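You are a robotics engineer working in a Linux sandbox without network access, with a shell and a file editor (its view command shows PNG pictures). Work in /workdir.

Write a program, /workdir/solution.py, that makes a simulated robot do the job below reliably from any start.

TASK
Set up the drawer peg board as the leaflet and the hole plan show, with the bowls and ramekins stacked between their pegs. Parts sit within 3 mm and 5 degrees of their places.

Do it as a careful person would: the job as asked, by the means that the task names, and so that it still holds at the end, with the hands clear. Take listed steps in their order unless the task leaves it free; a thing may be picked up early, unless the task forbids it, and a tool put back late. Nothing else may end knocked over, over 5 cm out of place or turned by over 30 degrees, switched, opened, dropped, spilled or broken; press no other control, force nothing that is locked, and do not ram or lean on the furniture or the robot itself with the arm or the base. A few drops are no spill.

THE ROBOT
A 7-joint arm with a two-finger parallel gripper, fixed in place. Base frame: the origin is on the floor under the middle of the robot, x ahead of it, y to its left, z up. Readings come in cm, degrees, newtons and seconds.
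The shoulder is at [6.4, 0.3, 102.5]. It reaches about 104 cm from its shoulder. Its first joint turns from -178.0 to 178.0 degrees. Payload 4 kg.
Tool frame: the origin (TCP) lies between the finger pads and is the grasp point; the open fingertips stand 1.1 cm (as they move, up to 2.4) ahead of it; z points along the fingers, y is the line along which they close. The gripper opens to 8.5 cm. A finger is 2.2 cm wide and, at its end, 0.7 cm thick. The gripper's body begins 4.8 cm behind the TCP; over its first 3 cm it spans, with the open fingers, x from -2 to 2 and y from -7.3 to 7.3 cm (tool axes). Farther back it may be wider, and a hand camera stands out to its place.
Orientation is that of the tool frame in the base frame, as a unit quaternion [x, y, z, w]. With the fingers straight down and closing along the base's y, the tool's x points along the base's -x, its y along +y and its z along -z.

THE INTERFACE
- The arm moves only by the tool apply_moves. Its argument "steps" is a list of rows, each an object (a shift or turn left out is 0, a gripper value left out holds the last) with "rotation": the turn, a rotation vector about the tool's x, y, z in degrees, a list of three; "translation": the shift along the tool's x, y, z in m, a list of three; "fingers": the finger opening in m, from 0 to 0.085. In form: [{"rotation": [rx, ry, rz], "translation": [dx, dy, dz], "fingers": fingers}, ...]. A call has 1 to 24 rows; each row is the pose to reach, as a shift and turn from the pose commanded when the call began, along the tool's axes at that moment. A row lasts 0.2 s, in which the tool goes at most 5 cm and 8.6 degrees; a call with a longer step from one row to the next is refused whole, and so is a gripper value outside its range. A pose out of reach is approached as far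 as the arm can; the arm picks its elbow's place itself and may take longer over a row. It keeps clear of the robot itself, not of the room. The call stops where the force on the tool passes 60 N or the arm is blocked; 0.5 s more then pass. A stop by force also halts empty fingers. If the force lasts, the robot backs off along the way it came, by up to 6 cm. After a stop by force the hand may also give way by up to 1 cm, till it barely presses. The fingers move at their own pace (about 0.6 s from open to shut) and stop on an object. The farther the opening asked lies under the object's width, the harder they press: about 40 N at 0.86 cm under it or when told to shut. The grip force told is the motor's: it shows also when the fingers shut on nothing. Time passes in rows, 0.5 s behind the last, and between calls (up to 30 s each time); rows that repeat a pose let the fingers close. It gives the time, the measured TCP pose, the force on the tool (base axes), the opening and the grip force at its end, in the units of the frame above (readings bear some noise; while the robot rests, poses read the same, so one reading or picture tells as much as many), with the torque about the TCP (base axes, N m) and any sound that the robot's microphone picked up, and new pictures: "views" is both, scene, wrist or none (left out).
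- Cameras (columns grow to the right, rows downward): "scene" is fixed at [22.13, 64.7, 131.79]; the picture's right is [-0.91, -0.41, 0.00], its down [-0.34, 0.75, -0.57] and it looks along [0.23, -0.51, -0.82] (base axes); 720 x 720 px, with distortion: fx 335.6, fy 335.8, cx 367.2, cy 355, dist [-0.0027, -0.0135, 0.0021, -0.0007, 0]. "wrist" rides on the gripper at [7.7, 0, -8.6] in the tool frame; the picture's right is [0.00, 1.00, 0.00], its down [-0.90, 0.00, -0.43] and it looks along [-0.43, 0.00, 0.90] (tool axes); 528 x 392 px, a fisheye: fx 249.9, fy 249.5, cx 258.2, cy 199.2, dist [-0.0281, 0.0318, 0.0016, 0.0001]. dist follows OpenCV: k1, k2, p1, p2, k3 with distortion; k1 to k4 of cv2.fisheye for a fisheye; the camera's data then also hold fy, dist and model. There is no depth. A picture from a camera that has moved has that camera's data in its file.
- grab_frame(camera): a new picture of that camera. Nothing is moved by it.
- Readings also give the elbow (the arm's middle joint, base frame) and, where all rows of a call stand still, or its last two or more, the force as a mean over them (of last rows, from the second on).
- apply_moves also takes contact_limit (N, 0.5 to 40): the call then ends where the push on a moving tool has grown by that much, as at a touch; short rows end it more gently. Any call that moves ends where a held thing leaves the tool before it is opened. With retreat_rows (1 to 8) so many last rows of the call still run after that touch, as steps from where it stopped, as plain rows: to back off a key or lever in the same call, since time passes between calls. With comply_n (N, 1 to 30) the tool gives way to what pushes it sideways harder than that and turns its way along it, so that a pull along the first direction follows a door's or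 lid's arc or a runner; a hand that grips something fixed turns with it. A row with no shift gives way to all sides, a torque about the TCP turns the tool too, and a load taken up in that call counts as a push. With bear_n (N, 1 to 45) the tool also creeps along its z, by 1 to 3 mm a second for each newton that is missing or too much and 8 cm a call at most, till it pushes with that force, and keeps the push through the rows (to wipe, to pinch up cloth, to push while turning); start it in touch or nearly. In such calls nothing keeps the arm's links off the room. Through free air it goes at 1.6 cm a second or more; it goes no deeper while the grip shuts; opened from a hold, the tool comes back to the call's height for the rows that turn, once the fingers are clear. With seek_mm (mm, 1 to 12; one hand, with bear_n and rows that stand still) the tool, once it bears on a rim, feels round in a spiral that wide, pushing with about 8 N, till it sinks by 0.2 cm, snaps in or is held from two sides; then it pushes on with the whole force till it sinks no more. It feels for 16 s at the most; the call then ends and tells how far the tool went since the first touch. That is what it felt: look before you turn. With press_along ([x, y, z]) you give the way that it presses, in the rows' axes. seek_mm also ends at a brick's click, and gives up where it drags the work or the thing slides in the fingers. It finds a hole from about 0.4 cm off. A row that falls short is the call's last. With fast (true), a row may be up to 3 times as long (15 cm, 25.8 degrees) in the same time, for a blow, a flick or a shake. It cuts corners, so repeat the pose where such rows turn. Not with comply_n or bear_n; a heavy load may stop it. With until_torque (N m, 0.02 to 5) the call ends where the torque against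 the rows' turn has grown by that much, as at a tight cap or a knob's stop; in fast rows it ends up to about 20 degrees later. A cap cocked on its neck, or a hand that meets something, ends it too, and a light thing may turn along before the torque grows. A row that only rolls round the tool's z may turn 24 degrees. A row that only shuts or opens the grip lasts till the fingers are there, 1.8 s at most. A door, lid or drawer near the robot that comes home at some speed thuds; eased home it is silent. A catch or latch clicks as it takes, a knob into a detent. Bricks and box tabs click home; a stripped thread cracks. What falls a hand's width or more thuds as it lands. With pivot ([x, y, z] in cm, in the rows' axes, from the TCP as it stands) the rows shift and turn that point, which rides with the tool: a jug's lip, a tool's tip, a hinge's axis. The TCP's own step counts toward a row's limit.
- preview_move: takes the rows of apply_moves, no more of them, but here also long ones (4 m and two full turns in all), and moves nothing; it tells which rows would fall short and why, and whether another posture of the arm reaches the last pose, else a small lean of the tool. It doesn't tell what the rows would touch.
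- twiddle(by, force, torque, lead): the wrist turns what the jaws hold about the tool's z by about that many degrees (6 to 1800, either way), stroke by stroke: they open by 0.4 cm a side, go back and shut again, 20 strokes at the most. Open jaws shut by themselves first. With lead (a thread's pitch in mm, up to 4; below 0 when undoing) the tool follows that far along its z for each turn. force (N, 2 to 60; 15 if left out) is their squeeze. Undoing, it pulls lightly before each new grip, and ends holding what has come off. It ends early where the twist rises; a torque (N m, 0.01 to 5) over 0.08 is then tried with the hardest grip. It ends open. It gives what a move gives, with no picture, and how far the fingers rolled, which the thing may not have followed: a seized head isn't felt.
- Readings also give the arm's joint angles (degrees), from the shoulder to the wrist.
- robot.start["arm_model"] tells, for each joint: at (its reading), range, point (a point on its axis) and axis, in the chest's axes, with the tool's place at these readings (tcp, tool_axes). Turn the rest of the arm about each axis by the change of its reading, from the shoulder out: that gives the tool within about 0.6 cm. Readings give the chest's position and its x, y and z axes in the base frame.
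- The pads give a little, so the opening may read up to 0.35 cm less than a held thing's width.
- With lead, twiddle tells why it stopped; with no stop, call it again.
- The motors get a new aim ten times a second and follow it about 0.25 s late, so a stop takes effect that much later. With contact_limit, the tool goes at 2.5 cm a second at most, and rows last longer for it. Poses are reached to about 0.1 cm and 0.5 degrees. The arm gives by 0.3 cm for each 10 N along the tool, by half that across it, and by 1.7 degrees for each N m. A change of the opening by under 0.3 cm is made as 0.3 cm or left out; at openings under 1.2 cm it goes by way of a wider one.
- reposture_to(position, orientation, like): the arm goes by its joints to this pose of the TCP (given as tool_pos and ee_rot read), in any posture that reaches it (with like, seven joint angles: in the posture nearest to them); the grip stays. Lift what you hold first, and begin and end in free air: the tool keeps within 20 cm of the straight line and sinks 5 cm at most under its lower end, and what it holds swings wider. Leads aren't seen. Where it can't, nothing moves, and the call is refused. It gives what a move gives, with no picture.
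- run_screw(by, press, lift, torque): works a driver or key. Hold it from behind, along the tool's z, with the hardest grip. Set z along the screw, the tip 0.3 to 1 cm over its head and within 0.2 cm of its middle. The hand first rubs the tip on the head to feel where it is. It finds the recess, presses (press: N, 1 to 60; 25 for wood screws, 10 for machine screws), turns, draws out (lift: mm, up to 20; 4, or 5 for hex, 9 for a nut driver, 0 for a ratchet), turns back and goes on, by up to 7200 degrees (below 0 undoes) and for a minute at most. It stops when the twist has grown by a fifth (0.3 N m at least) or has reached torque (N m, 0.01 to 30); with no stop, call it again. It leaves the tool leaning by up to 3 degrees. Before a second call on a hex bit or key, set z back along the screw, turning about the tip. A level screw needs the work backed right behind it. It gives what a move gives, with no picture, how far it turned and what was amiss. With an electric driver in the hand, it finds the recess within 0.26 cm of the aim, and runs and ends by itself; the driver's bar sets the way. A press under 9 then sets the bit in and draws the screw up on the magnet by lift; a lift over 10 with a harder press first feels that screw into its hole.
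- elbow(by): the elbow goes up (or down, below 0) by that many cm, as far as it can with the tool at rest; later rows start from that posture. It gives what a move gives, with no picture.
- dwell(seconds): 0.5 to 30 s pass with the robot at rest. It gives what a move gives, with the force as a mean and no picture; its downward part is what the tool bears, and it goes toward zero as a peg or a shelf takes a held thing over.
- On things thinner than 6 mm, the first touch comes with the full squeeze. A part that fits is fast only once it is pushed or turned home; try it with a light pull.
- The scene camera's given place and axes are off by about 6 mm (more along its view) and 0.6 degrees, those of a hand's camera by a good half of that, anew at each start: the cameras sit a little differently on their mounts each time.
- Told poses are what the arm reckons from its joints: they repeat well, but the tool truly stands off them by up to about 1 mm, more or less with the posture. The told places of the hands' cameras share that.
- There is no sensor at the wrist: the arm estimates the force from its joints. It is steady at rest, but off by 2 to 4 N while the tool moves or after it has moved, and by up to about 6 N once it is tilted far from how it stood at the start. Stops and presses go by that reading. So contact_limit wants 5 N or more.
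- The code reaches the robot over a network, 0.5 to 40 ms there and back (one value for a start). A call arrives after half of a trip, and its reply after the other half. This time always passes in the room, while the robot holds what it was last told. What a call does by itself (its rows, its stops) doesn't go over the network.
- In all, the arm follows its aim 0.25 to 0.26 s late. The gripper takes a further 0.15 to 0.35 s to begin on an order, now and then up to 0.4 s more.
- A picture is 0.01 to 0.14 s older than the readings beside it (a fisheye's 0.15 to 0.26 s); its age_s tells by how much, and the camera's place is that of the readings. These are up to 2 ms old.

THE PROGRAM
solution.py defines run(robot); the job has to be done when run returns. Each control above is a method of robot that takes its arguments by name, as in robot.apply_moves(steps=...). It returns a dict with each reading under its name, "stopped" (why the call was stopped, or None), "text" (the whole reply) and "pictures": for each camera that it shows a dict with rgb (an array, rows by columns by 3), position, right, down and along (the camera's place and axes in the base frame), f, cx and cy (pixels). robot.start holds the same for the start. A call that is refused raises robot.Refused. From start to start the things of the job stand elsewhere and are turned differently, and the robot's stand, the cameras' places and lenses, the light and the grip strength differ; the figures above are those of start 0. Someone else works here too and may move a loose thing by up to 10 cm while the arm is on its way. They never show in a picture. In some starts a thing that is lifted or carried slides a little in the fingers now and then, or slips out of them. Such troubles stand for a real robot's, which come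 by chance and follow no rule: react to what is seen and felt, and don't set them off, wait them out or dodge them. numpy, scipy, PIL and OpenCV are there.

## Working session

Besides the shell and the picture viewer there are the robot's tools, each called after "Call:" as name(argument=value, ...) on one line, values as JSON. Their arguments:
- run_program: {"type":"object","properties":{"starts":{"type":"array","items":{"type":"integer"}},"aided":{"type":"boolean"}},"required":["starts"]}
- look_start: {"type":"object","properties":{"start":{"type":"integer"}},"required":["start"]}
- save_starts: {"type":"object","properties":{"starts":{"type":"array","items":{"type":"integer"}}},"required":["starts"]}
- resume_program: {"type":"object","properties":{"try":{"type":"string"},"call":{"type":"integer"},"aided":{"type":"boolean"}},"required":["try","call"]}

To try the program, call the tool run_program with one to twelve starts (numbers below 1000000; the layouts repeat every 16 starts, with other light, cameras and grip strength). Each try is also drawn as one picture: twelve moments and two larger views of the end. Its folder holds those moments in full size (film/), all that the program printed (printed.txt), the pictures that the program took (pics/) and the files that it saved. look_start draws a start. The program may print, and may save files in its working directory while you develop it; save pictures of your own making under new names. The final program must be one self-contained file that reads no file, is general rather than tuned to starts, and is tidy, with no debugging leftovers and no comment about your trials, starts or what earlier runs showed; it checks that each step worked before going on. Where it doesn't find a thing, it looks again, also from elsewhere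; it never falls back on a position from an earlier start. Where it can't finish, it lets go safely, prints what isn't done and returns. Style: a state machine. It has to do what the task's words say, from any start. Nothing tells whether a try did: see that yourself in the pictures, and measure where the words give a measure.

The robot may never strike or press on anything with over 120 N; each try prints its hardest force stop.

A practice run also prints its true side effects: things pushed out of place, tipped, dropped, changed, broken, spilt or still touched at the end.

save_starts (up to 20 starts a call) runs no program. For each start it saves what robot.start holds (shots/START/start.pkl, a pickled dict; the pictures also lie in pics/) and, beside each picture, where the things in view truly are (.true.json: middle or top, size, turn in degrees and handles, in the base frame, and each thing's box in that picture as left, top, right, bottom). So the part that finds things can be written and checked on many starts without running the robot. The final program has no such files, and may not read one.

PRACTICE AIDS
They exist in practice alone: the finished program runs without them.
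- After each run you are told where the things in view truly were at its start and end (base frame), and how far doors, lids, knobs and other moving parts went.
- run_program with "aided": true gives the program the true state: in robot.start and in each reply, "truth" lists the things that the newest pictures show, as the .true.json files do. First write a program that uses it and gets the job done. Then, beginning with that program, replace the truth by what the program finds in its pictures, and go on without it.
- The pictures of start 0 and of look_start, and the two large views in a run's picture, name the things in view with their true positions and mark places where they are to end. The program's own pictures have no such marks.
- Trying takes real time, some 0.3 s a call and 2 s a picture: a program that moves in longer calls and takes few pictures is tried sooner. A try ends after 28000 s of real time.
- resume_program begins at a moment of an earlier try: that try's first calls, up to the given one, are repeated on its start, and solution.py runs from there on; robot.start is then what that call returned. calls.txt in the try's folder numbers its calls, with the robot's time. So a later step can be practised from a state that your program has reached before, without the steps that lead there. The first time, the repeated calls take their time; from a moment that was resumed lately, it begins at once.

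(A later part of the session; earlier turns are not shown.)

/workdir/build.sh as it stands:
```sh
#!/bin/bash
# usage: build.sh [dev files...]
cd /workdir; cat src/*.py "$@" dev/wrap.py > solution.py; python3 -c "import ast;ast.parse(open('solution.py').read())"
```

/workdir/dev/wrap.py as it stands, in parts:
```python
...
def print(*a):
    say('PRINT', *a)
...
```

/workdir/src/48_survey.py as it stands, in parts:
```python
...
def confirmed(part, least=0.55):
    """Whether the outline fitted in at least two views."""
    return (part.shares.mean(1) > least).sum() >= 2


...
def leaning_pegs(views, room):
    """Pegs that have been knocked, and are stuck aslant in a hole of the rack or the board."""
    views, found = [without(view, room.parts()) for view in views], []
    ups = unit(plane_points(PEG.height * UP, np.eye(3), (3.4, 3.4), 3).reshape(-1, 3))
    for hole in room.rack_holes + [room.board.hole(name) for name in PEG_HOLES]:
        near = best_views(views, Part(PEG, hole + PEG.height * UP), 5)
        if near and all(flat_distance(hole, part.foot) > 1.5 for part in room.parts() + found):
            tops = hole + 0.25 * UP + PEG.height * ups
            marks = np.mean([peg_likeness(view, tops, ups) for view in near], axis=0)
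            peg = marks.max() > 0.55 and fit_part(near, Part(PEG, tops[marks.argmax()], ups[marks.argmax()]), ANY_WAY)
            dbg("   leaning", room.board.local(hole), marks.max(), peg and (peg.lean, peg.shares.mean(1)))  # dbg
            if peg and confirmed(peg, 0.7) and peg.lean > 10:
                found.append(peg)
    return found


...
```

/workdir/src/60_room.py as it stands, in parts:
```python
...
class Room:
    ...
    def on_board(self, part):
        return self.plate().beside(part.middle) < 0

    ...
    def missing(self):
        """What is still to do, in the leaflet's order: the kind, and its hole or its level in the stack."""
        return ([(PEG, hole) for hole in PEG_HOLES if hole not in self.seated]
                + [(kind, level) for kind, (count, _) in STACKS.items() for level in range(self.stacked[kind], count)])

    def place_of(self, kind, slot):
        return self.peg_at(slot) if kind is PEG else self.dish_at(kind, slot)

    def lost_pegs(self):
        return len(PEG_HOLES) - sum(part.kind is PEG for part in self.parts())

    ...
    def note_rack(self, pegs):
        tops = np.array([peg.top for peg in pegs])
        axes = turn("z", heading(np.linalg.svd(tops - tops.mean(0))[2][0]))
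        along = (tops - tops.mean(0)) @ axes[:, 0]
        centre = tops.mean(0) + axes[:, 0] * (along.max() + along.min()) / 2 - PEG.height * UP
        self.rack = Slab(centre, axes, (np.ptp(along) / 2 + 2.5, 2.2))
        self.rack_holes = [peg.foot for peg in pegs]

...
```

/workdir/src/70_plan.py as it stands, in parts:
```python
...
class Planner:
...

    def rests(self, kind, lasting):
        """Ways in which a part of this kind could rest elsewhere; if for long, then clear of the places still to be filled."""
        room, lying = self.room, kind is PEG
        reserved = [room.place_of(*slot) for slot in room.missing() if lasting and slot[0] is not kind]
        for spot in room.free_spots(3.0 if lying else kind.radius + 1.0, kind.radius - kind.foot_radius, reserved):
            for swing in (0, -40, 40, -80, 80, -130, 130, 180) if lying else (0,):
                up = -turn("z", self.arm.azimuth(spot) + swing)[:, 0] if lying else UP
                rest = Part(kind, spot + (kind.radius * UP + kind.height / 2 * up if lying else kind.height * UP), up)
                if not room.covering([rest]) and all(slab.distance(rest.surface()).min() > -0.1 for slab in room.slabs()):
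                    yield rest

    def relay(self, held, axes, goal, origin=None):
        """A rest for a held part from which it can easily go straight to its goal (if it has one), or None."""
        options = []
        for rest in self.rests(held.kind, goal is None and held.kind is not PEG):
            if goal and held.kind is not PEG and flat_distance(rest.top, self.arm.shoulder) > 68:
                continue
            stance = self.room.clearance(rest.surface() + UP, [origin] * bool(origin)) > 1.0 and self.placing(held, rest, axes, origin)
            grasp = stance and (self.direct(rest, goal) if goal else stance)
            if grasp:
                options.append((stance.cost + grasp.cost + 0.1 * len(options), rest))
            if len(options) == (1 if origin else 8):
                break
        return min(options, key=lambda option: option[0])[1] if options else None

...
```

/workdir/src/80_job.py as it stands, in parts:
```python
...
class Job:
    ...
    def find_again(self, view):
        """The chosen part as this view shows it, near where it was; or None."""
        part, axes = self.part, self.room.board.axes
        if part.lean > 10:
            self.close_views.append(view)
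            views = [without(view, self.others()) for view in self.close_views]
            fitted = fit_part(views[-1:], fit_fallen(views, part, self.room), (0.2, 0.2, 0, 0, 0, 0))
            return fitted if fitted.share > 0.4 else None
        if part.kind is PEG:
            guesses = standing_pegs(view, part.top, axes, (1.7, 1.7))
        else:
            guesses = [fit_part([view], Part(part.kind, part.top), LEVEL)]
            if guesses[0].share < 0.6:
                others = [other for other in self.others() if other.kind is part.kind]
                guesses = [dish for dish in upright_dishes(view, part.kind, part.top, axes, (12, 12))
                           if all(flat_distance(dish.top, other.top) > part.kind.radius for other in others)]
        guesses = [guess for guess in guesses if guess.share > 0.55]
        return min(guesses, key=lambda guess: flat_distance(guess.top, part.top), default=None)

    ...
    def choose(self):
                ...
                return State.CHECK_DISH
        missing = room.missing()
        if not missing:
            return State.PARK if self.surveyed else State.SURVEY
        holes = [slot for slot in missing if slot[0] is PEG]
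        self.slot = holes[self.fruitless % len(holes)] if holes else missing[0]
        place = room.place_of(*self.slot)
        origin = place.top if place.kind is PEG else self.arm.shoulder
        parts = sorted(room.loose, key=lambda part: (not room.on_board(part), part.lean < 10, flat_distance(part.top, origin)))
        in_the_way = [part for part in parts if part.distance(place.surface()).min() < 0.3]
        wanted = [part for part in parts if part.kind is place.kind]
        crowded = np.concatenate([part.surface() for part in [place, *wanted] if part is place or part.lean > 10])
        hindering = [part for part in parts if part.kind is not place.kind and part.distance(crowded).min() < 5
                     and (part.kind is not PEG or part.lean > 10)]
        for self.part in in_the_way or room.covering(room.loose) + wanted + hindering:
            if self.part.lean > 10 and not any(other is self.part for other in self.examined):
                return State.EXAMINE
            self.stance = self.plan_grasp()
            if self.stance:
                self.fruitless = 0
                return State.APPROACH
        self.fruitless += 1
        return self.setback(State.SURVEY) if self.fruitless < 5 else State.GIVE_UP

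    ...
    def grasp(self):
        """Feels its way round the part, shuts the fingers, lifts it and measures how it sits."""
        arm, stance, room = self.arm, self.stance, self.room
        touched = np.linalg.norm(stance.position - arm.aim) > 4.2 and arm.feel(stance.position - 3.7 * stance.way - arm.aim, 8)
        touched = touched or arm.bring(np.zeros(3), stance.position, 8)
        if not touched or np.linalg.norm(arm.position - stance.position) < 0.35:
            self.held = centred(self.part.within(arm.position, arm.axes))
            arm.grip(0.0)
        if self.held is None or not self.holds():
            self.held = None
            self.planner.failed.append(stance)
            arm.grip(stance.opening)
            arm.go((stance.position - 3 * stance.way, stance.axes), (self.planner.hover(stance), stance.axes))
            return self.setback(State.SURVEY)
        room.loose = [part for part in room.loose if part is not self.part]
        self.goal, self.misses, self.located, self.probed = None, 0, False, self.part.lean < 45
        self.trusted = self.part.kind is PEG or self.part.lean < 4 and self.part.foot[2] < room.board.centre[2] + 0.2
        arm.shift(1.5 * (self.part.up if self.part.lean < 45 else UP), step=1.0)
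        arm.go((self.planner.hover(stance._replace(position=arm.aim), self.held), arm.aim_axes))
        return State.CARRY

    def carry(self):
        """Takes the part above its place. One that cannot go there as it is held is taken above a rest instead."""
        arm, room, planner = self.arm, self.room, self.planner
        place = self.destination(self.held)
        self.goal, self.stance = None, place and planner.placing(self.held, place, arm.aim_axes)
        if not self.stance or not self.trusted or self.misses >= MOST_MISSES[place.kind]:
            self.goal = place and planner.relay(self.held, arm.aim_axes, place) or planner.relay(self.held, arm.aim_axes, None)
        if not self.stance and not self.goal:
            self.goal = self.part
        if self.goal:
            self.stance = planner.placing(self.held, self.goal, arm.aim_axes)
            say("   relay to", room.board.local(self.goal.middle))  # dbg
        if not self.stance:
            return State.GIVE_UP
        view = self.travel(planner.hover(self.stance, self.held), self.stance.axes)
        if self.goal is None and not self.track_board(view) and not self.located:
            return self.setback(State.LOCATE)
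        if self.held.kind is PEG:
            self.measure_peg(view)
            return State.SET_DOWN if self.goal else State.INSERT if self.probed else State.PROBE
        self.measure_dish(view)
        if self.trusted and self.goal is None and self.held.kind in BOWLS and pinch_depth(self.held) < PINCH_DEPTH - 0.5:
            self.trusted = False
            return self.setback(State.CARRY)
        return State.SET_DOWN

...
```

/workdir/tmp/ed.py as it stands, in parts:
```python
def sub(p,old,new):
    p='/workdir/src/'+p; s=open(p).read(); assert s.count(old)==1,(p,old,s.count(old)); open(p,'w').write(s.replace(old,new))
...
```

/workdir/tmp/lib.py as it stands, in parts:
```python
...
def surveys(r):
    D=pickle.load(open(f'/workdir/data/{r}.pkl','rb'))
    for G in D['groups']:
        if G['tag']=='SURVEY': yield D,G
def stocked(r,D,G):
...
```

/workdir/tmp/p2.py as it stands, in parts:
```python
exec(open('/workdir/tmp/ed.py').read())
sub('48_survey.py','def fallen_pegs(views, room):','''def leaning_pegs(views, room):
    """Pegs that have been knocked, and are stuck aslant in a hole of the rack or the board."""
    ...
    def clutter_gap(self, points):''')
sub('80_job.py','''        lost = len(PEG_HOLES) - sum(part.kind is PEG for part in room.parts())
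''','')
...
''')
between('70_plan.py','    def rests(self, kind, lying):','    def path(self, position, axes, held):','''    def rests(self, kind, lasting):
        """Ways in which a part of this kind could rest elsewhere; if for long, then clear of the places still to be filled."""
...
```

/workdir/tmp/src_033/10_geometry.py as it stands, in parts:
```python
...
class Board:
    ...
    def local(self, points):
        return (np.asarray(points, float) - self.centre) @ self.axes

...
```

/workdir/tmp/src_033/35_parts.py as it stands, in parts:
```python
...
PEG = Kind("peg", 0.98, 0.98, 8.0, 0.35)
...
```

```bash
cd /workdir; cat dev/drop.py dev/wrap.py dev/quiet.py
```

```text
MOST_SETBACKS = 80
DROP = {PEG: 0.55}
class Arm(Arm):
    slip = None
    def send(self, poses, **options):
        if self.slip is None or len(poses) < 8:
            return super().send(poses, **options)
        k, self.slip = int(self.slip * (len(poses) - 3)), None
        rows = self.rows(poses[:k + 3])
        for row in rows[k:]: row['fingers'] = min(0.085, self.opening / 100 + 0.02)
        self.note(self.robot.apply_moves(steps=rows)); self.aim, self.aim_axes = self.position, self.axes
        self.grip(0.0)
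        self.halt('DROPPED')
class Job(Job):
    def carry(self):
        if not hasattr(self, 'rng'):
            self.rng = np.random.default_rng(int(self.robot.start['pictures']['scene']['rgb'].sum()) + SEED); self.drops = Counter()
        self.arm.slip = None
        if self.rng.random() < DROP.get(self.held.kind, 0) and not self.drops[self.slot] and not self.room.on_board(self.part) and self.part.lean < 10:
            self.drops[self.slot] += 1; self.arm.slip = self.rng.uniform(0.1, 1.0)
        try: return super().carry()
        finally: self.arm.slip = None
    def survey(self):
        n = len(self.robot.log); state = super().survey(); seen = {}
        for _, d in self.robot.log[n:]:
            for t in d.get('truth', []):
                if t.get('tilt', 0) > 8 and 'board' not in t['name'] and any(w in t['name'] for w in ('peg', 'bowl', 'ramekin')):
                    seen[tuple(np.round(t['centre']))] = t
        for t in seen.values(): say('   TRUE', t['name'].split()[-1], np.round(self.room.board.local(t['centre']), 1), 'tilt', t['tilt'])
        return state
    def examine(self):
        state = super().examine()
        if self.part.kind is PEG and any(p is self.part for p in self.room.loose) and not self.drops['swap'] and self.rng.random() < 0.12:
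            self.drops['swap'] += 1; say('   SWAPPED'); self.update_part(self.part.inverted())
        return state
    def choose(self):
        if len(self.robot.log) > 950: return State.PARK
        if PEG in DROP and len(self.room.seated) == 12: return State.PARK
        return super().choose()
    def setback(self, state):
        self.setbacks += 1
        if state is State.SURVEY or self.robot.tag == 'EXAMINE': say('   setback', self.robot.tag, len(self.robot.log) - 1)
        return state if self.setbacks <= MOST_SETBACKS else State.GIVE_UP
SEED = 1


import pickle, time, traceback, builtins
np.set_printoptions(precision=2, suppress=True, linewidth=220)
MODEL = {'at': [124.56, -43.19, 82.32, 88.13, 43.07, 96.49, 141.13], 'range': [[-175.0, 175.0], [-126.0, 126.0], [-175.0, 175.0], [2.0, 145.0], [-175.0, 175.0], [-117.0, 117.0], [-175.0, 175.0]], 'point': [[6.0, 0.0, -12.84], [6.44, 0.3, 0.0], [15.14, -11.19, 15.34], [22.97, -22.72, 31.11], [38.76, -9.39, 33.94], [46.93, -2.77, 35.16], [46.96, -2.73, 18.42]], 'axis': [[0.0, 0.0, 1.0], [-0.8235, -0.5673, 0.0], [-0.3883, 0.5636, -0.7291], [-0.52, 0.5192, 0.6783], [-0.7731, -0.6237, -0.1152], [-0.6279, 0.7783, -0.0002], [-0.0019, -0.0013, 1.0]], 'slides': [False, False, False, False, False, False, False], 'tcp': [46.98, -2.71, 4.21], 'tool_axes': [[-1.0, -0.0005, -0.0019], [-0.0005, 1.0, 0.0013], [0.0019, 0.0013, -1.0]]}
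LOG = []
def dbg(*a):
    LOG.append(' '.join(str(round(x, 2)) if isinstance(x, float) else str(x) for x in a))
def say(*a):
    dbg(*a)
    if LOG[-1].split()[0] not in globals().get('QUIET', ()): builtins.print(LOG[-1][:200])
def print(*a):
    say('PRINT', *a)
class Logged:
    def __init__(s, robot):
        s.robot = robot; s.start = dict(robot.start); s.start.setdefault('arm_model', MODEL); s.start.setdefault('pictures', {}); s.Refused = robot.Refused; s.log = [('start', robot.start)]; s.tag = ''
    def __getattr__(s, name):
        f = getattr(s.robot, name)
        def call(**kw):
            try:
                d = f(**kw)
            except s.Refused as e:
                dbg('  REFUSED', name, str(e)); raise
            s.log.append((s.tag, d))
            if 'tool_pos' in d:
                dbg(f"  [{len(s.log)-1}] {name[:6]} n={len(kw.get('steps', []))} t={d['clock']} p={d['tool_pos']} F={d['wrist_force']} op={d['opening']} q={[round(q) for q in d['joint angles']]}",
                      'PIC' if d.get('pictures') else '', d['stopped'] or '',
                      [l for l in d['text'].split('\n') if l.split(':')[0] not in KNOWN] or '')
            else:
                dbg(f"  [{len(s.log)-1}] {name}", {k: v for k, v in d.items() if k not in ('pictures', 'truth')})
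            return d
        return call
KNOWN = {'clock','tool_pos','ee_rot','wrist_force','mean force','ft_torque','opening','grasp_force','joint angles','elbow',"joints allow a turn about the tool's z of",'chest position','chest axes',''}
_run = run
def run(robot):
    r = Logged(robot)
    try:
        _run(r)
    except Exception:
        say(traceback.format_exc()[-190:]); dbg(traceback.format_exc())
    finally:
        open('log.txt', 'w').write('\n'.join(LOG) + '\n')
        pickle.dump(r.log, open('log.pkl', 'wb'))
def truth_near(reply, part):
    T = [t for t in reply.get('truth', []) if part.kind.name.split()[0] in t['name'] and 'board' not in t['name']]
    mid = part.middle - 0.5 * part.up * (part.kind is PEG) + (0.1 * part.up if part.kind is not PEG else 0)
    T = sorted(T, key=lambda t: np.linalg.norm(t['centre'] - mid))[:1]
    return [f"truth-mine {np.array(t['centre']) - mid} tilt {t['tilt']}" for t in T if np.linalg.norm(t['centre'] - mid) < 3]

QUIET = ('relay', 'examined', 'probed', 'miss')
```

```bash
cd /workdir; cat > tmp/t90.py <<'E'
exec(open('/workdir/tmp/lib.py').read())
r='029_start0'; holes=None
for D,G in surveys(r):
    if G['call'] not in (13,154): continue
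    views,room,raised=stocked(r,D,G)
    if holes is None:
        room.note_rack([p for p in room.loose if p.kind is PEG]); holes=room.rack_holes; continue
    room.rack_holes=holes
    dbg=print
    print(room.lost_pegs(),[ (room.board.local(x['centre']),x['tilt']) for x in G['truth'] if x['name']=='drawer peg' and x['tilt']>3])
    leaning_pegs(views,room)
E
python3 tmp/t90.py; cat src/35_parts.py src/40_find.py
```

```text
1 [(array([-16.33,  -7.47,   3.6 ]), 9), (array([-13.33, -12.87,   0.4 ]), 74)]
   leaning [-13.06 -25.75  -0.07] 0.24791896 False
   leaning [ -8.95 -24.86  -0.08] 0.2605438 False
   leaning [-16.  -8.   0.] 0.93880737 (9.238603579105076, array([0.97, 0.95, 0.86, 0.94, 0.94]))
   leaning [-16.  -0.   0.] 0.13202104 False
   leaning [-4. -8.  0.] 0.12345512 False
   leaning [-4. -0.  0.] 0.063385606 False
   leaning [0. 0. 0.] 0.086931214 False
   leaning [ 8. -0.  0.] 0.075106844 False
   leaning [0. 8. 0.] 0.15339187 False
   leaning [8. 8. 0.] 0.115685925 False
   leaning [12. -8.  0.] 0.13416222 False
   leaning [ 8. -4.  0.] 0.16469733 False
   leaning [16. -4.  0.] 0.10831012 False
   leaning [12. -0.  0.] 0.0790178 False


class Kind(NamedTuple):
    """The shape of one kind of part. `height` runs from foot to rim; a stack grows by `step` a part."""
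    name: str
    radius: float
    foot_radius: float
    height: float
    lip: float
    step: float = 0.0


PEG = Kind("peg", 0.98, 0.98, 8.0, 0.35)
BLUE = Kind("blue bowl", 5.89, 2.9, 5.0, 0.2, 1.1)
TEAL = Kind("teal bowl", 4.39, 2.2, 3.79, 0.2, 1.07)
RAMEKIN = Kind("ramekin", 2.76, 2.7, 3.2, 0.04, 2.62)
CREST_RADIUS = 2.54
PIN = 1.0
WALL_SLOPE = 32.8


class Part:
    """A peg or a dish, by the middle of its top and the way its top faces."""

    def __init__(self, kind, top, up=UP):
        self.kind, self.top, self.up = kind, np.array(top, float), np.array(up, float)
        self.shares = np.zeros((1, 1))

    @property
    def foot(self):
        return self.top - self.kind.height * self.up

    @property
    def middle(self):
        return (self.top + self.foot) / 2

    @property
    def lean(self):
        return float(np.degrees(np.arccos(np.clip(self.up[2], -1, 1))))

    @property
    def share(self):
        """How much of the outline fitted, in the view where it fitted best."""
        return float(self.shares.mean(1).max())

    def inverted(self):
        return Part(self.kind, self.foot, -self.up)

    def within(self, position, axes):
        """The part in the frame of a tool at this pose."""
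        return Part(self.kind, (self.top - position) @ axes, self.up @ axes)

    def carried(self, position, axes):
        """The part, given in the tool's frame, when the tool is at this pose."""
        return Part(self.kind, position + axes @ self.top, axes @ self.up)

    def distance(self, points):
        """How far these points are from the part, taken as solid."""
        kind = self.kind
        below = (self.top - points) @ self.up
        aside = np.linalg.norm(points - self.top + below[..., None] * self.up, axis=-1)
        flare = (kind.radius - kind.foot_radius) / kind.height
        wall = (aside - kind.radius + flare * np.clip(below, 0, kind.height)) / np.hypot(1, flare)
        end = np.maximum(-below - (0.0 if kind is PEG else kind.lip), below - kind.height)
        return np.where((wall > 0) & (end > 0), np.hypot(wall, end), np.maximum(wall, end))

    def surface(self):
        """Points spread over the part's outside."""
        depths = np.linspace(0, 1, 7)[:, None, None]
        radii = self.kind.radius + depths * (self.kind.foot_radius - self.kind.radius)
        spokes = circle(self.up, 10 if self.kind is PEG else 30)
        return (self.top - depths * self.kind.height * self.up + radii * spokes).reshape(-1, 3)


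def peg_outline(view, top, up):
    """Pixels on a peg's outline (foot, top, flanks) and the outward direction at each, for any number of pegs."""
    top, up = top[..., None, :], up[..., None, :]
    flank, arc = np.linspace(0.6, PEG.height - 0.3, 11), np.linspace(-1, 1, 22)
    end = np.repeat([-1.0, 1.0, 0.0], 22)[:, None]
    sweep = np.concatenate([arc, arc, np.repeat([-1.0, 1.0], 11)])[:, None]
    depth = np.concatenate([np.repeat([PEG.height, PEG.lip], 22), flank, flank])[:, None]
    fillet = PEG.lip * (end > 0)
    radial = view.place - top - dot(view.place - top, up) * up
    graze = np.arccos(np.minimum(PEG.radius / np.linalg.norm(radial, axis=-1, keepdims=True), 1.0))
    past = end * (dot(view.place - top, up) + depth)
    angle = np.where(past > 0, np.pi - (np.pi - graze) * sweep, graze * sweep)
    spoke = np.cos(angle) * unit(radial) + np.sin(angle) * np.cross(up, unit(radial))
    core = top - depth * up + (PEG.radius - fillet) * spoke
    ahead = dot(view.place - core, spoke)
    tangent = np.arccos(fillet / np.maximum(np.hypot(ahead, past), 0.5))
    slope = np.abs(end) * (np.arctan2(past, ahead) + np.where(past > 0, -tangent, tangent))
    normal = np.cos(slope) * spoke + end * np.sin(slope) * up
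    pixels = view.project(core + fillet * normal)
    return pixels, unit(view.project(core + (fillet + 0.05) * normal) - pixels)


def rim_outline(view, part):
    """Pixels on the outer edge of a dish's rim, and the outward direction at each."""
    kind, spokes = part.kind, circle(part.up, 90)
    core = part.top + (kind.radius - kind.lip) * spokes
    normal = unit(np.cross(np.cross(part.up, spokes), core - view.place))
    normal *= np.sign(dot(normal, spokes))
    edge = core + kind.lip * normal
    pixels = view.project(edge)
    return pixels, unit(view.project(edge + 0.05 * normal) - pixels)


def wall_in_sight(view, dish):
    """How squarely the outer wall below each point of a dish's rim faces the camera; below zero it is hidden."""
    spokes, slope = circle(dish.up, 90), np.radians(0.0 if dish.kind is RAMEKIN else WALL_SLOPE)
    return dot(np.cos(slope) * spokes - np.sin(slope) * dish.up, unit(view.place - dish.top - dish.kind.radius * spokes))[:, 0]


def outline(view, part):
    return peg_outline(view, part.top, part.up) if part.kind is PEG else rim_outline(view, part)


def peg_clearness(view, top, up):
    """How clearly the outline shows, from 0 to 1, for each of many supposed pegs."""
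    pixels, outward = peg_outline(view, top, up)
    inside, seen = view.at_pixels(view.tone, pixels - 1.5 * outward)
    outside, also_seen = view.at_pixels(view.tone, pixels + 1.5 * outward)
    seen = (seen & also_seen).reshape(*seen.shape[:-1], 3, -1)
    step = np.tanh(np.abs(outside - inside).mean(-1) / 0.2).reshape(seen.shape)
    return ((step * seen).sum(-1) / np.maximum(seen.sum(-1), 8)).mean(-1)


def peg_likeness(view, top, up):
    """As `peg_clearness`, but the outline counts only where it is brown within."""
    pixels, outward = peg_outline(view, top, up)
    brown, _ = view.at_pixels(view.mask[PEG.name], pixels - 2.5 * outward)
    inside, seen = view.at_pixels(view.tone, pixels - 2.0 * outward)
    outside, also_seen = view.at_pixels(view.tone, pixels + 2.0 * outward)
    step = np.tanh(np.abs(outside - inside).mean(-1) / 0.2) * (0.3 + 0.7 * brown)
    return np.where(seen & also_seen, step, 0.4).mean(-1)


def outline_edges(view, part, search):
    """The best edge within `search` cm of each outline point: pixel, outward direction, weight, and if in sight.

    Where a dish's outer wall shows, the rim has no clean edge: a bowl's wall mirrors the ground, and is left out;
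    on a ramekin the bright crest of the rim serves instead.
    """
    pixels, outward = outline(view, part)
    per_cm = 3 * view.focal[0] / np.linalg.norm((part.middle if part.kind is PEG else part.top) - view.place)
    reach, band = int(max(5, search * per_cm)), int(max(6, 0.33 * per_cm))
    line = pixels[:, None] + outward[:, None] * (np.arange(-reach - band, reach + band + 1) / 3)[:, None]

    def shifted(values, by):
        return values[:, band + by:band + by + 2 * reach + 1]

    mask, seen = view.at_pixels(view.mask[part.kind.name], line)
    seen = shifted(seen, -3) & shifted(seen, 3)
    strength, _ = view.at_pixels(view.strength[part.kind.name], line)
    if part.kind is PEG:
        response = np.linalg.norm(shifted(strength, -3) - shifted(strength, 3), axis=2) / 3
    else:
        response = (shifted(strength, -2) - shifted(strength, 2)) * shifted(mask, -5) * (1.2 - shifted(mask, 5))
    if part.kind is RAMEKIN:
        line = line + (view.project(part.top + CREST_RADIUS * circle(part.up, 90)) - pixels)[:, None]
        glow, mask = (view.at_pixels(image, line)[0] for image in (view.strength["crest"], view.mask[RAMEKIN.name]))
        crest = shifted(cv2.blur(glow, (band // 2 * 2 - 1, 1)), 0) - np.maximum(shifted(glow, -band), shifted(glow, band))
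        response = np.where(wall_in_sight(view, part)[:, None] > 0.0, shifted(mask, 0) * crest / 2, response)
    elif part.kind is not PEG:
        seen &= wall_in_sight(view, part)[:, None] < -0.25
    place, height = peak_place(response * seen)
    inner = (place > 1.1) & (place < 2 * reach - 1.1)
    return pixels + outward * ((place - reach) / 3)[:, None], outward, inner * ramp(height, 2.0, 8.0), seen[:, reach]


def fit_part(views, part, spread, axes=np.eye(3), pivot=None, search=None):
    """Fits a part's outline in these views.

    `spread` tells how far it may have moved: three shifts along `axes` and three turns about them at `pivot`.
    """
    spread = np.array(spread, float)
    free = np.flatnonzero(spread)
    pivot = part.middle if pivot is None else pivot
    search = search or (0.3 if part.kind is PEG else 1.0)

    def moved(x):
        change = np.zeros(6)
        change[free] = x * spread[free]
        rotation = spin(axes @ np.radians(change[3:]))
        return Part(part.kind, pivot + rotation @ (part.top - pivot) + axes @ change[:3], rotation @ part.up)

    def gaps(x):
        guess = moved(x)
        return np.array([dot(outline(view, guess)[0] - e[0], e[1])[:, 0] for view, e in zip(views, edges)])

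    def misfit(x):
        scaled = gaps(x) / softness
        return np.append(weights * softness * np.sign(scaled) * np.sqrt(np.log1p(scaled ** 2)), 0.5 * x)

    x = np.zeros(len(free))
    for narrowing, softness in ((1.0, 2.0), (0.5, 0.8), (0.25, 0.5)):
        edges = [outline_edges(view, moved(x), search * narrowing) for view in views]
        weights = np.array([e[2] for e in edges])
        x = least_squares(misfit, x, max_nfev=25).x
    fitted = moved(x)
    sections = (len(views), 3 if part.kind is PEG else 1, -1)
    seen = np.array([e[3] for e in edges]).reshape(sections)
    fits = ((np.abs(gaps(x)) < (1.0 if part.kind is PEG else 1.4)) & (weights > 0.25)).reshape(sections) & seen
    fitted.shares = fits.sum(2) / np.maximum(seen.sum(2), 0.4 * seen.shape[2])
    return fitted


LEVEL, ANY_WAY = (1.0, 1.0, 0, 0, 0, 0), (1.0, 1.0, 1.0, 12, 12, 12)


def standing_pegs(view, centre, axes, half_size):
    """Upright pegs whose tops show within a level rectangle round `centre`."""
    points = plane_points(centre, axes, half_size, 3)
    brown = np.mean([view.at(view.mask[PEG.name] * view.clear, points - depth * UP)[0] for depth in range(8)], axis=0)
    likely = brown > 0.45
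    score = np.zeros(brown.shape, np.float32)
    if likely.any():
        score[likely] = peg_clearness(view, points[likely], UP) * brown[likely] ** 0.5
    pegs = [fit_part([view], Part(PEG, top), LEVEL) for top in points[peaks(score, 13, 0.45)]]
    return [peg for peg in pegs if peg.share > 0.6]


def upright_dishes(view, kind, centre, axes, half_size):
    """Dishes whose rims show within a level rectangle round `centre`."""
    points = plane_points(centre, axes, np.add(half_size, kind.radius), 4)
    mask, seen = view.at(view.mask[kind.name], points)
    seen = seen.astype(np.float32)

    def mean_over(inner, outer):
        reach = np.hypot(*(np.indices((2 * int(4 * outer) + 3,) * 2) - int(4 * outer) - 1)) / 4
        ring = ((reach >= inner) & (reach <= outer)).astype(np.float32)
        total, share = (cv2.filter2D(image, -1, ring / ring.sum(), borderType=cv2.BORDER_CONSTANT)
                        for image in (mask * seen, seen))
        return total / np.maximum(share, 0.55)

    score = mean_over(kind.radius - 0.8, kind.radius - 0.15) - mean_over(kind.radius + 0.25, kind.radius + 1.0)
    return [fit_part([view], Part(kind, top), LEVEL) for top in points[peaks(score, 15, 0.35)]]


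def settle_lying(views, middle, direction):
    """The lying peg that best fits these views near this middle and heading; its ends may be swapped."""
    def best_of(middle, up, *steps):
        along, aside, lift, swing, slope = (a.ravel() for a in np.meshgrid(*(step * np.arange(-n, n + 1) for step, n in steps)))
        frame = np.column_stack([up, turn("z", heading(up))[:, 1], UP])
        middles = middle + np.column_stack([along, aside, lift]) @ frame.T
        ups = unit(np.column_stack([np.ones(len(swing)), swing, slope]) @ frame.T)
        marks = sum(peg_likeness(view, middles + ups * PEG.height / 2, ups) for view in views)
        return middles[marks.argmax()], ups[marks.argmax()]

    middle, up = best_of(middle, turn("z", direction)[:, 0], (0.5, 3), (0.35, 2), (0.5, 2), (0.08, 2), (0.14, 2))
    middle, up = best_of(middle, up, (0.2, 2), (0.15, 1), (0.2, 1), (0.03, 1), (0.05, 1))
    return fit_part(views, Part(PEG, middle + up * PEG.height / 2, up), ANY_WAY)


def brown_map(views, points):
    """How brown these points look, on the whole, in the views that show them from above; and how well they show."""
    total = weight = 0.0
    for view in views:
        brown, seen = view.at(view.mask[PEG.name], points)
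        seen = seen * ramp(unit(view.place - points)[..., 2], 0.45, 0.8)
        total, weight = total + brown * seen, weight + seen
    return total / np.maximum(weight, 0.1), ramp(weight, 0.5, 2.0)


def bars(image, shown, per_cm):
    """How well a bar of a lying peg's size stands out at each place of a map, and at what angle it does so best."""
    x, y = np.meshgrid(*[np.arange(-6 * per_cm, 6 * per_cm + 1) / per_cm] * 2)
    angles, scores = np.arange(0, 180, 6), []
    for angle in np.radians(angles):
        along, aside = np.abs(x * np.cos(angle) + y * np.sin(angle)), np.abs(y * np.cos(angle) - x * np.sin(angle))
        body = (along < 3.9) & (aside < 0.9)
        border = (along < 5.4) & (aside < 2.2) & ((along > 4.4) | (aside > 1.4))
        inside, outside = (cv2.filter2D(image * shown, -1, zone / zone.sum())
                           / np.maximum(cv2.filter2D(shown, -1, zone / zone.sum()), 0.6) for zone in (body, border))
        scores.append(inside - outside)
    return np.max(scores, axis=0), angles[np.argmax(scores, axis=0)]


def pin_contrast(view, peg):
    """How much the place of the steel pin stands out from the ground on both sides of it. A dark hole does not count."""
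    aside = unit(np.cross(peg.up, view.place - peg.foot))
    points = peg.foot - np.linspace(0.35, 0.8, 4)[:, None, None] * peg.up + np.linspace(-0.9, 0.9, 13)[:, None] * aside
    tone, seen = view.at(view.tone, points)
    contrast = np.minimum(*(np.abs(tone[:, 4:9] - tone[:, [side]]).mean((1, 2)) for side in (0, -1)))
    bright = ramp(tone[:, 4:9, 2].max(1) - tone[:, [0, -1], 2].min(1), -0.3, 0.0)
    return float((contrast * bright).mean()) if seen.all() else np.nan
```

```bash
cd /workdir; grep -l "halted" runs/0{1,2}*/log.txt | head -0; for r in runs/01* runs/02[0-8]*; do if [ -f $r/log.txt ]; then n=$(grep -c "^## CARRY" $r/log.txt); h=$(grep -B30 "halted" $r/log.txt | grep -E "^## |halted" | grep -B1 halted | cut -c1-90 | tr '\n' ' '); s=$(grep -c "slid " $r/log.txt); echo "$(basename $r) carry=$n slid=$s $h"; fi; done | cut -c1-330
```

```text
010_start10 carry=0 slid=0 
010_start5 carry=0 slid=0 
011_start0 carry=20 slid=0 ## APPROACH (Kind(name='ramekin', radius=2.72, foot_radius=2.7, height=3.22, lip=0.16, ste    halted: the arm fell short ## RECOVER (Kind(name='ramekin', radius=2.72, foot_radius=2.7, height=3.22, lip=0.16, step    halted: the arm fell short 
011_start1 carry=21 slid=0 
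012_start2 carry=16 slid=1 
012_start3 carry=20 slid=0 
012_start4 carry=20 slid=1 
012_start5 carry=39 slid=0 ## GRASP ('peg', 'C4')    halted: stopped in row 5: the held thing left the tool; the commanded pose is now the m -- ## CARRY ('peg', 'B9')    halted: stopped in row 12: the arm was blocked; the commanded pose is now the measured  -- ## CARRY ('peg', 'B9')    halted: stopped in row 3: the arm was block
012_start6 carry=47 slid=0 ## CARRY ('teal bowl', 0)    halted: the arm fell short -- ## CARRY ('teal bowl', 0)    halted: the arm fell short -- ## CARRY ('teal bowl', 0)    halted: the arm fell short -- ## APPROACH ('peg', 'C7')    halted: it found no way there; nothing moved 
012_start7 carry=23 slid=3 ## GRASP ('peg', 'A4')    halted: stopped in row 3: the held thing left the tool; the commanded pose is now the m -- ## GRASP ('ramekin', 1)    halted: stopped in row 5: the held thing left the tool; the commanded pose is now the m -- ## GRASP ('ramekin', 1)    halted: stopped in row 5: the held thing 
012_start8 carry=56 slid=10 ## GRASP ('blue bowl', 1)    halted: stopped in row 5: the held thing left the tool; the commanded pose is now the m 
012_start9 carry=21 slid=3 
013_start5 carry=0 slid=0 
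014_start10 carry=20 slid=0 
014_start11 carry=17 slid=0 
014_start12 carry=21 slid=1 
014_start13 carry=20 slid=1 ## GRASP ('ramekin', 0)    halted: stopped in row 5: the held thing left the tool; the commanded pose is now the m 
018_start11 carry=7 slid=0 
018_start14 carry=20 slid=0 
018_start15 carry=22 slid=2 ## GRASP ('blue bowl', 1)    halted: stopped in row 5: the held thing left the tool; the commanded pose is now the m -- ## GRASP ('teal bowl', 2)    halted: stopped in row 5: the held thing left the tool; the commanded pose is now the m 
018_start2 carry=15 slid=0 ## CARRY ('teal bowl', 0)    halted: the arm fell short ## RECOVER ('teal bowl', 0)    halted: it found no way there; nothing moved ## RECOVER ('teal bowl', 0)    halted: it found no way there; nothing moved ## RECOVER ('teal bowl', 0)    halted: it found no way there; nothing moved ## RECOVER ('teal b
018_start3 carry=20 slid=1 
018_start5 carry=22 slid=1 ## CARRY ('peg', 'E7')    halted: stopped in row 14: the held thing left the tool; the commanded pose is now the  
018_start6 carry=20 slid=0 ## GRASP ('teal bowl', 2)    halted: stopped in row 5: the held thing left the tool; the commanded pose is now the m 
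018_start8 carry=24 slid=4 
019_start2 carry=0 slid=0 
020_start2 carry=0 slid=0 
021_start208 carry=20 slid=1 
021_start209 carry=20 slid=0 
021_start210 carry=15 slid=0 ## CARRY ('peg', 'C4')    halted: stopped in row 7: the held thing left the tool; the commanded pose is now the m -- ## CARRY ('peg', 'B9')    halted: stopped in row 13: the held thing left the tool; the commanded pose is now the  -- ## CARRY ('peg', 'B9')    halted: it found no way there; nothing mo
021_start212 carry=20 slid=2 
021_start215 carry=21 slid=1 
021_start217 carry=20 slid=0 
021_start219 carry=22 slid=1 ## CARRY ('peg', 'C5')    halted: stopped in row 16: the held thing left the tool; the commanded pose is now the  -- ## GRASP ('teal bowl', 2)    halted: stopped in row 5: the held thing left the tool; the commanded pose is now the m 
021_start223 carry=20 slid=1 
022_start210 carry=0 slid=0 
023_start2 carry=0 slid=0 
024_start2 carry=0 slid=0 
025_start210 carry=0 slid=0 
026_start2 carry=0 slid=0 
027_start210 carry=0 slid=0 
028_start2 carry=0 slid=0 
```

```bash
cd /workdir; cat > tmp/p3.py <<'E'
exec(open('/workdir/tmp/ed.py').read())
sub('35_parts.py','''    @property
    def share(self):''','''    @property
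    def askew(self):
        return self.lean > 4

    @property
    def share(self):''')
sub('48_survey.py','if peg and confirmed(peg, 0.7) and peg.lean > 10:','if peg and confirmed(peg, 0.7):')
sub('80_job.py','''        if part.lean > 10:
            self.close_views''','''        if part.askew:
            self.close_views''')
sub('80_job.py','(not room.on_board(part), part.lean < 10, ','(not room.on_board(part), not part.askew, ')
sub('80_job.py','if part is place or part.lean > 10])','if part is place or part.askew])')
sub('80_job.py','(part.kind is not PEG or part.lean > 10)]','(part.kind is not PEG or part.askew)]')
sub('80_job.py','if self.part.lean > 10 and not any','if self.part.askew and not any')
sub('80_job.py','self.part.kind is PEG or self.part.lean < 4 and','self.part.kind is PEG or not self.part.askew and')
sub('80_job.py','''            self.goal = place and planner.relay(self.held, arm.aim_axes, place) or planner.relay(self.held, arm.aim_axes, None)
''','''            self.goal = (place and planner.relay(self.held, arm.aim_axes, place)
                         or planner.relay(self.held, arm.aim_axes, None, vacated=[self.part]))
''')
sub('70_plan.py','''    def rests(self, kind, lasting):
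        """Ways in which a part of this kind could rest elsewhere; if for long, then clear of the places still to be filled."""
        room, lying = self.room, kind is PEG
        reserved = [room.place_of(*slot) for slot in room.missing() if lasting and slot[0] is not kind]
''','''    def rests(self, kind, reserved):
        """Ways in which a part of this kind could rest elsewhere, clear of some reserved places."""
        room, lying = self.room, kind is PEG
''')
sub('70_plan.py','''    def relay(self, held, axes, goal, origin=None):
        """A rest for a held part from which it can easily go straight to its goal (if it has one), or None."""
        options = []
        for rest in self.rests(held.kind, goal is None and held.kind is not PEG):
''','''    def relay(self, held, axes, goal, origin=None, vacated=()):
        """A rest for a held part from which it can easily go straight to its goal, or None.

        A dish that has no goal yet is kept clear of the place it has `vacated`, and of those still to be filled.
        """
        options, reserved = [], []
        if goal is None and held.kind is not PEG:
            reserved = [*vacated, *(self.room.place_of(*slot) for slot in self.room.missing() if slot[0] is not held.kind)]
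        for rest in self.rests(held.kind, reserved):
''')
E
python3 tmp/p3.py; grep -n "lean [<>]" src/*.py | cut -c1-170; cat tmp/t87.py
```

```text
src/35_parts.py:43:        return self.lean > 4
src/60_room.py:145:        pegs = [part.surface() for part in parts if part.kind is PEG and part.lean > 45]
src/70_plan.py:128:        if part.kind is PEG and part.lean > 45 and direct:
src/70_plan.py:131:        if part.kind is PEG and part.lean > 45:
src/70_plan.py:191:        if goal.lean > 45:
src/80_job.py:341:        dbg("survey: seated", len(room.seated), "stacked", list(room.stacked.values()), "loose", "".join(p.kind.name[0].upper() if p.lean < 30 else p.ki
src/80_job.py:385:        if part.kind is PEG and part.lean > 45:
src/80_job.py:453:        self.goal, self.misses, self.located, self.probed = None, 0, False, self.part.lean < 45
src/80_job.py:455:        arm.shift(1.5 * (self.part.up if self.part.lean < 45 else UP), step=1.0)
src/80_job.py:521:            if self.measure_peg(view) and self.load().lean < 1.5:
exec(open('/workdir/tmp/lib.py').read())
for s in range(2,16):
    j=mkjob(s); room=j.room; B=room.board; out=''
    for part in [p for p in room.loose if p.kind is not PEG]:
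        pass
        g=j.planner.grasps(part)
        if not g: out+=' nograsp'; continue
        g=g[0]; room.loose.remove(part); held=part.within(g.position,g.axes)
        rests=list(j.planner.rests(part.kind,True))
        r=j.planner.relay(held,g.axes,None)
        out+=f" {part.kind.name[0]}{np.round(B.local(part.top)[:2]).astype(int)}->{r and np.round(B.local(r.top)[:2]).astype(int)}({sum(not room.on_board(x) for x in rests)})"
        room.loose.append(part)
    print(s,out)
```

```bash
cd /workdir; sed -i 's/j.planner.rests(part.kind,True)/j.planner.rests(part.kind,[part])/; s/g.axes,None)/g.axes,None,vacated=[part])/' tmp/t87.py; python3 tmp/t87.py | cut -c1-250 | head -6; ./build.sh; cp -r src tmp/src_036
```

```text
2  b[-29  -6]->[-10   6](0) b[-28   9]->[-10   6](0) t[25 -8]->[15  6](0) t[37 -2]->[15  6](0) t[28 10]->[15  6](0) r[-40  -8]->[-39   2](3) r[ 38 -14]->[-39   2](3) r[-40  11]->[-39   2](3)
3  b[-27 -12]->[-10   6](0) b[-32   6]->[-10   6](0) t[26  4]->[38  0](0) t[27 -7]->[ -3 -15](0) t[39 12]->[ -3 -15](0) r[ 37 -12]->[38  0](4) r[-30 -25]->[38  0](4) r[-38 -14]->[38  0](4)
4  b[-27 -10]->[-10   6](0) b[-27   9]->[-10   6](0) t[ 27 -12]->[ -1 -15](0) t[41 -5]->[ -1 -15](0) t[29 10]->[ -1 -15](0) r[ 41 -18]->[24 -1](6) r[-42   5]->[-38  -3](6) r[-31 -21]->[24 -1](6)
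5  b[-28  -7]->[-10   6](0) b[-29   7]->[-10   6](0) t[26 -6]->[23  5](0) t[40  8]->[23  5](0) t[26 16]->[23  5](0) r[ 41 -11]->[29  5](4) r[-35 -20]->[29  5](4) r[-42  -3]->[29  5](4)
6  b[-27  -6]->[-10   6](1) b[-28   9]->[-10   6](1) t[26 -4]->[ 30 -15](1) t[26 10]->[ 30 -15](1) t[40 11]->[ 30 -15](1) r[ 38 -13]->[39 -2](5) r[-40   7]->[39 -2](5) r[-32 -20]->[39 -2](5)
7  b[-28 -10]->[-10   6](1) b[-28   5]->[-10   6](1) t[ 26 -19]->[25 -6](1) t[39 -6]->[25 -6](1) t[28  7]->[25 -6](1) r[-40 -13]->[26 -6](5) r[ 40 -17]->[26 -6](5) r[-42   1]->[14  6](5)
```

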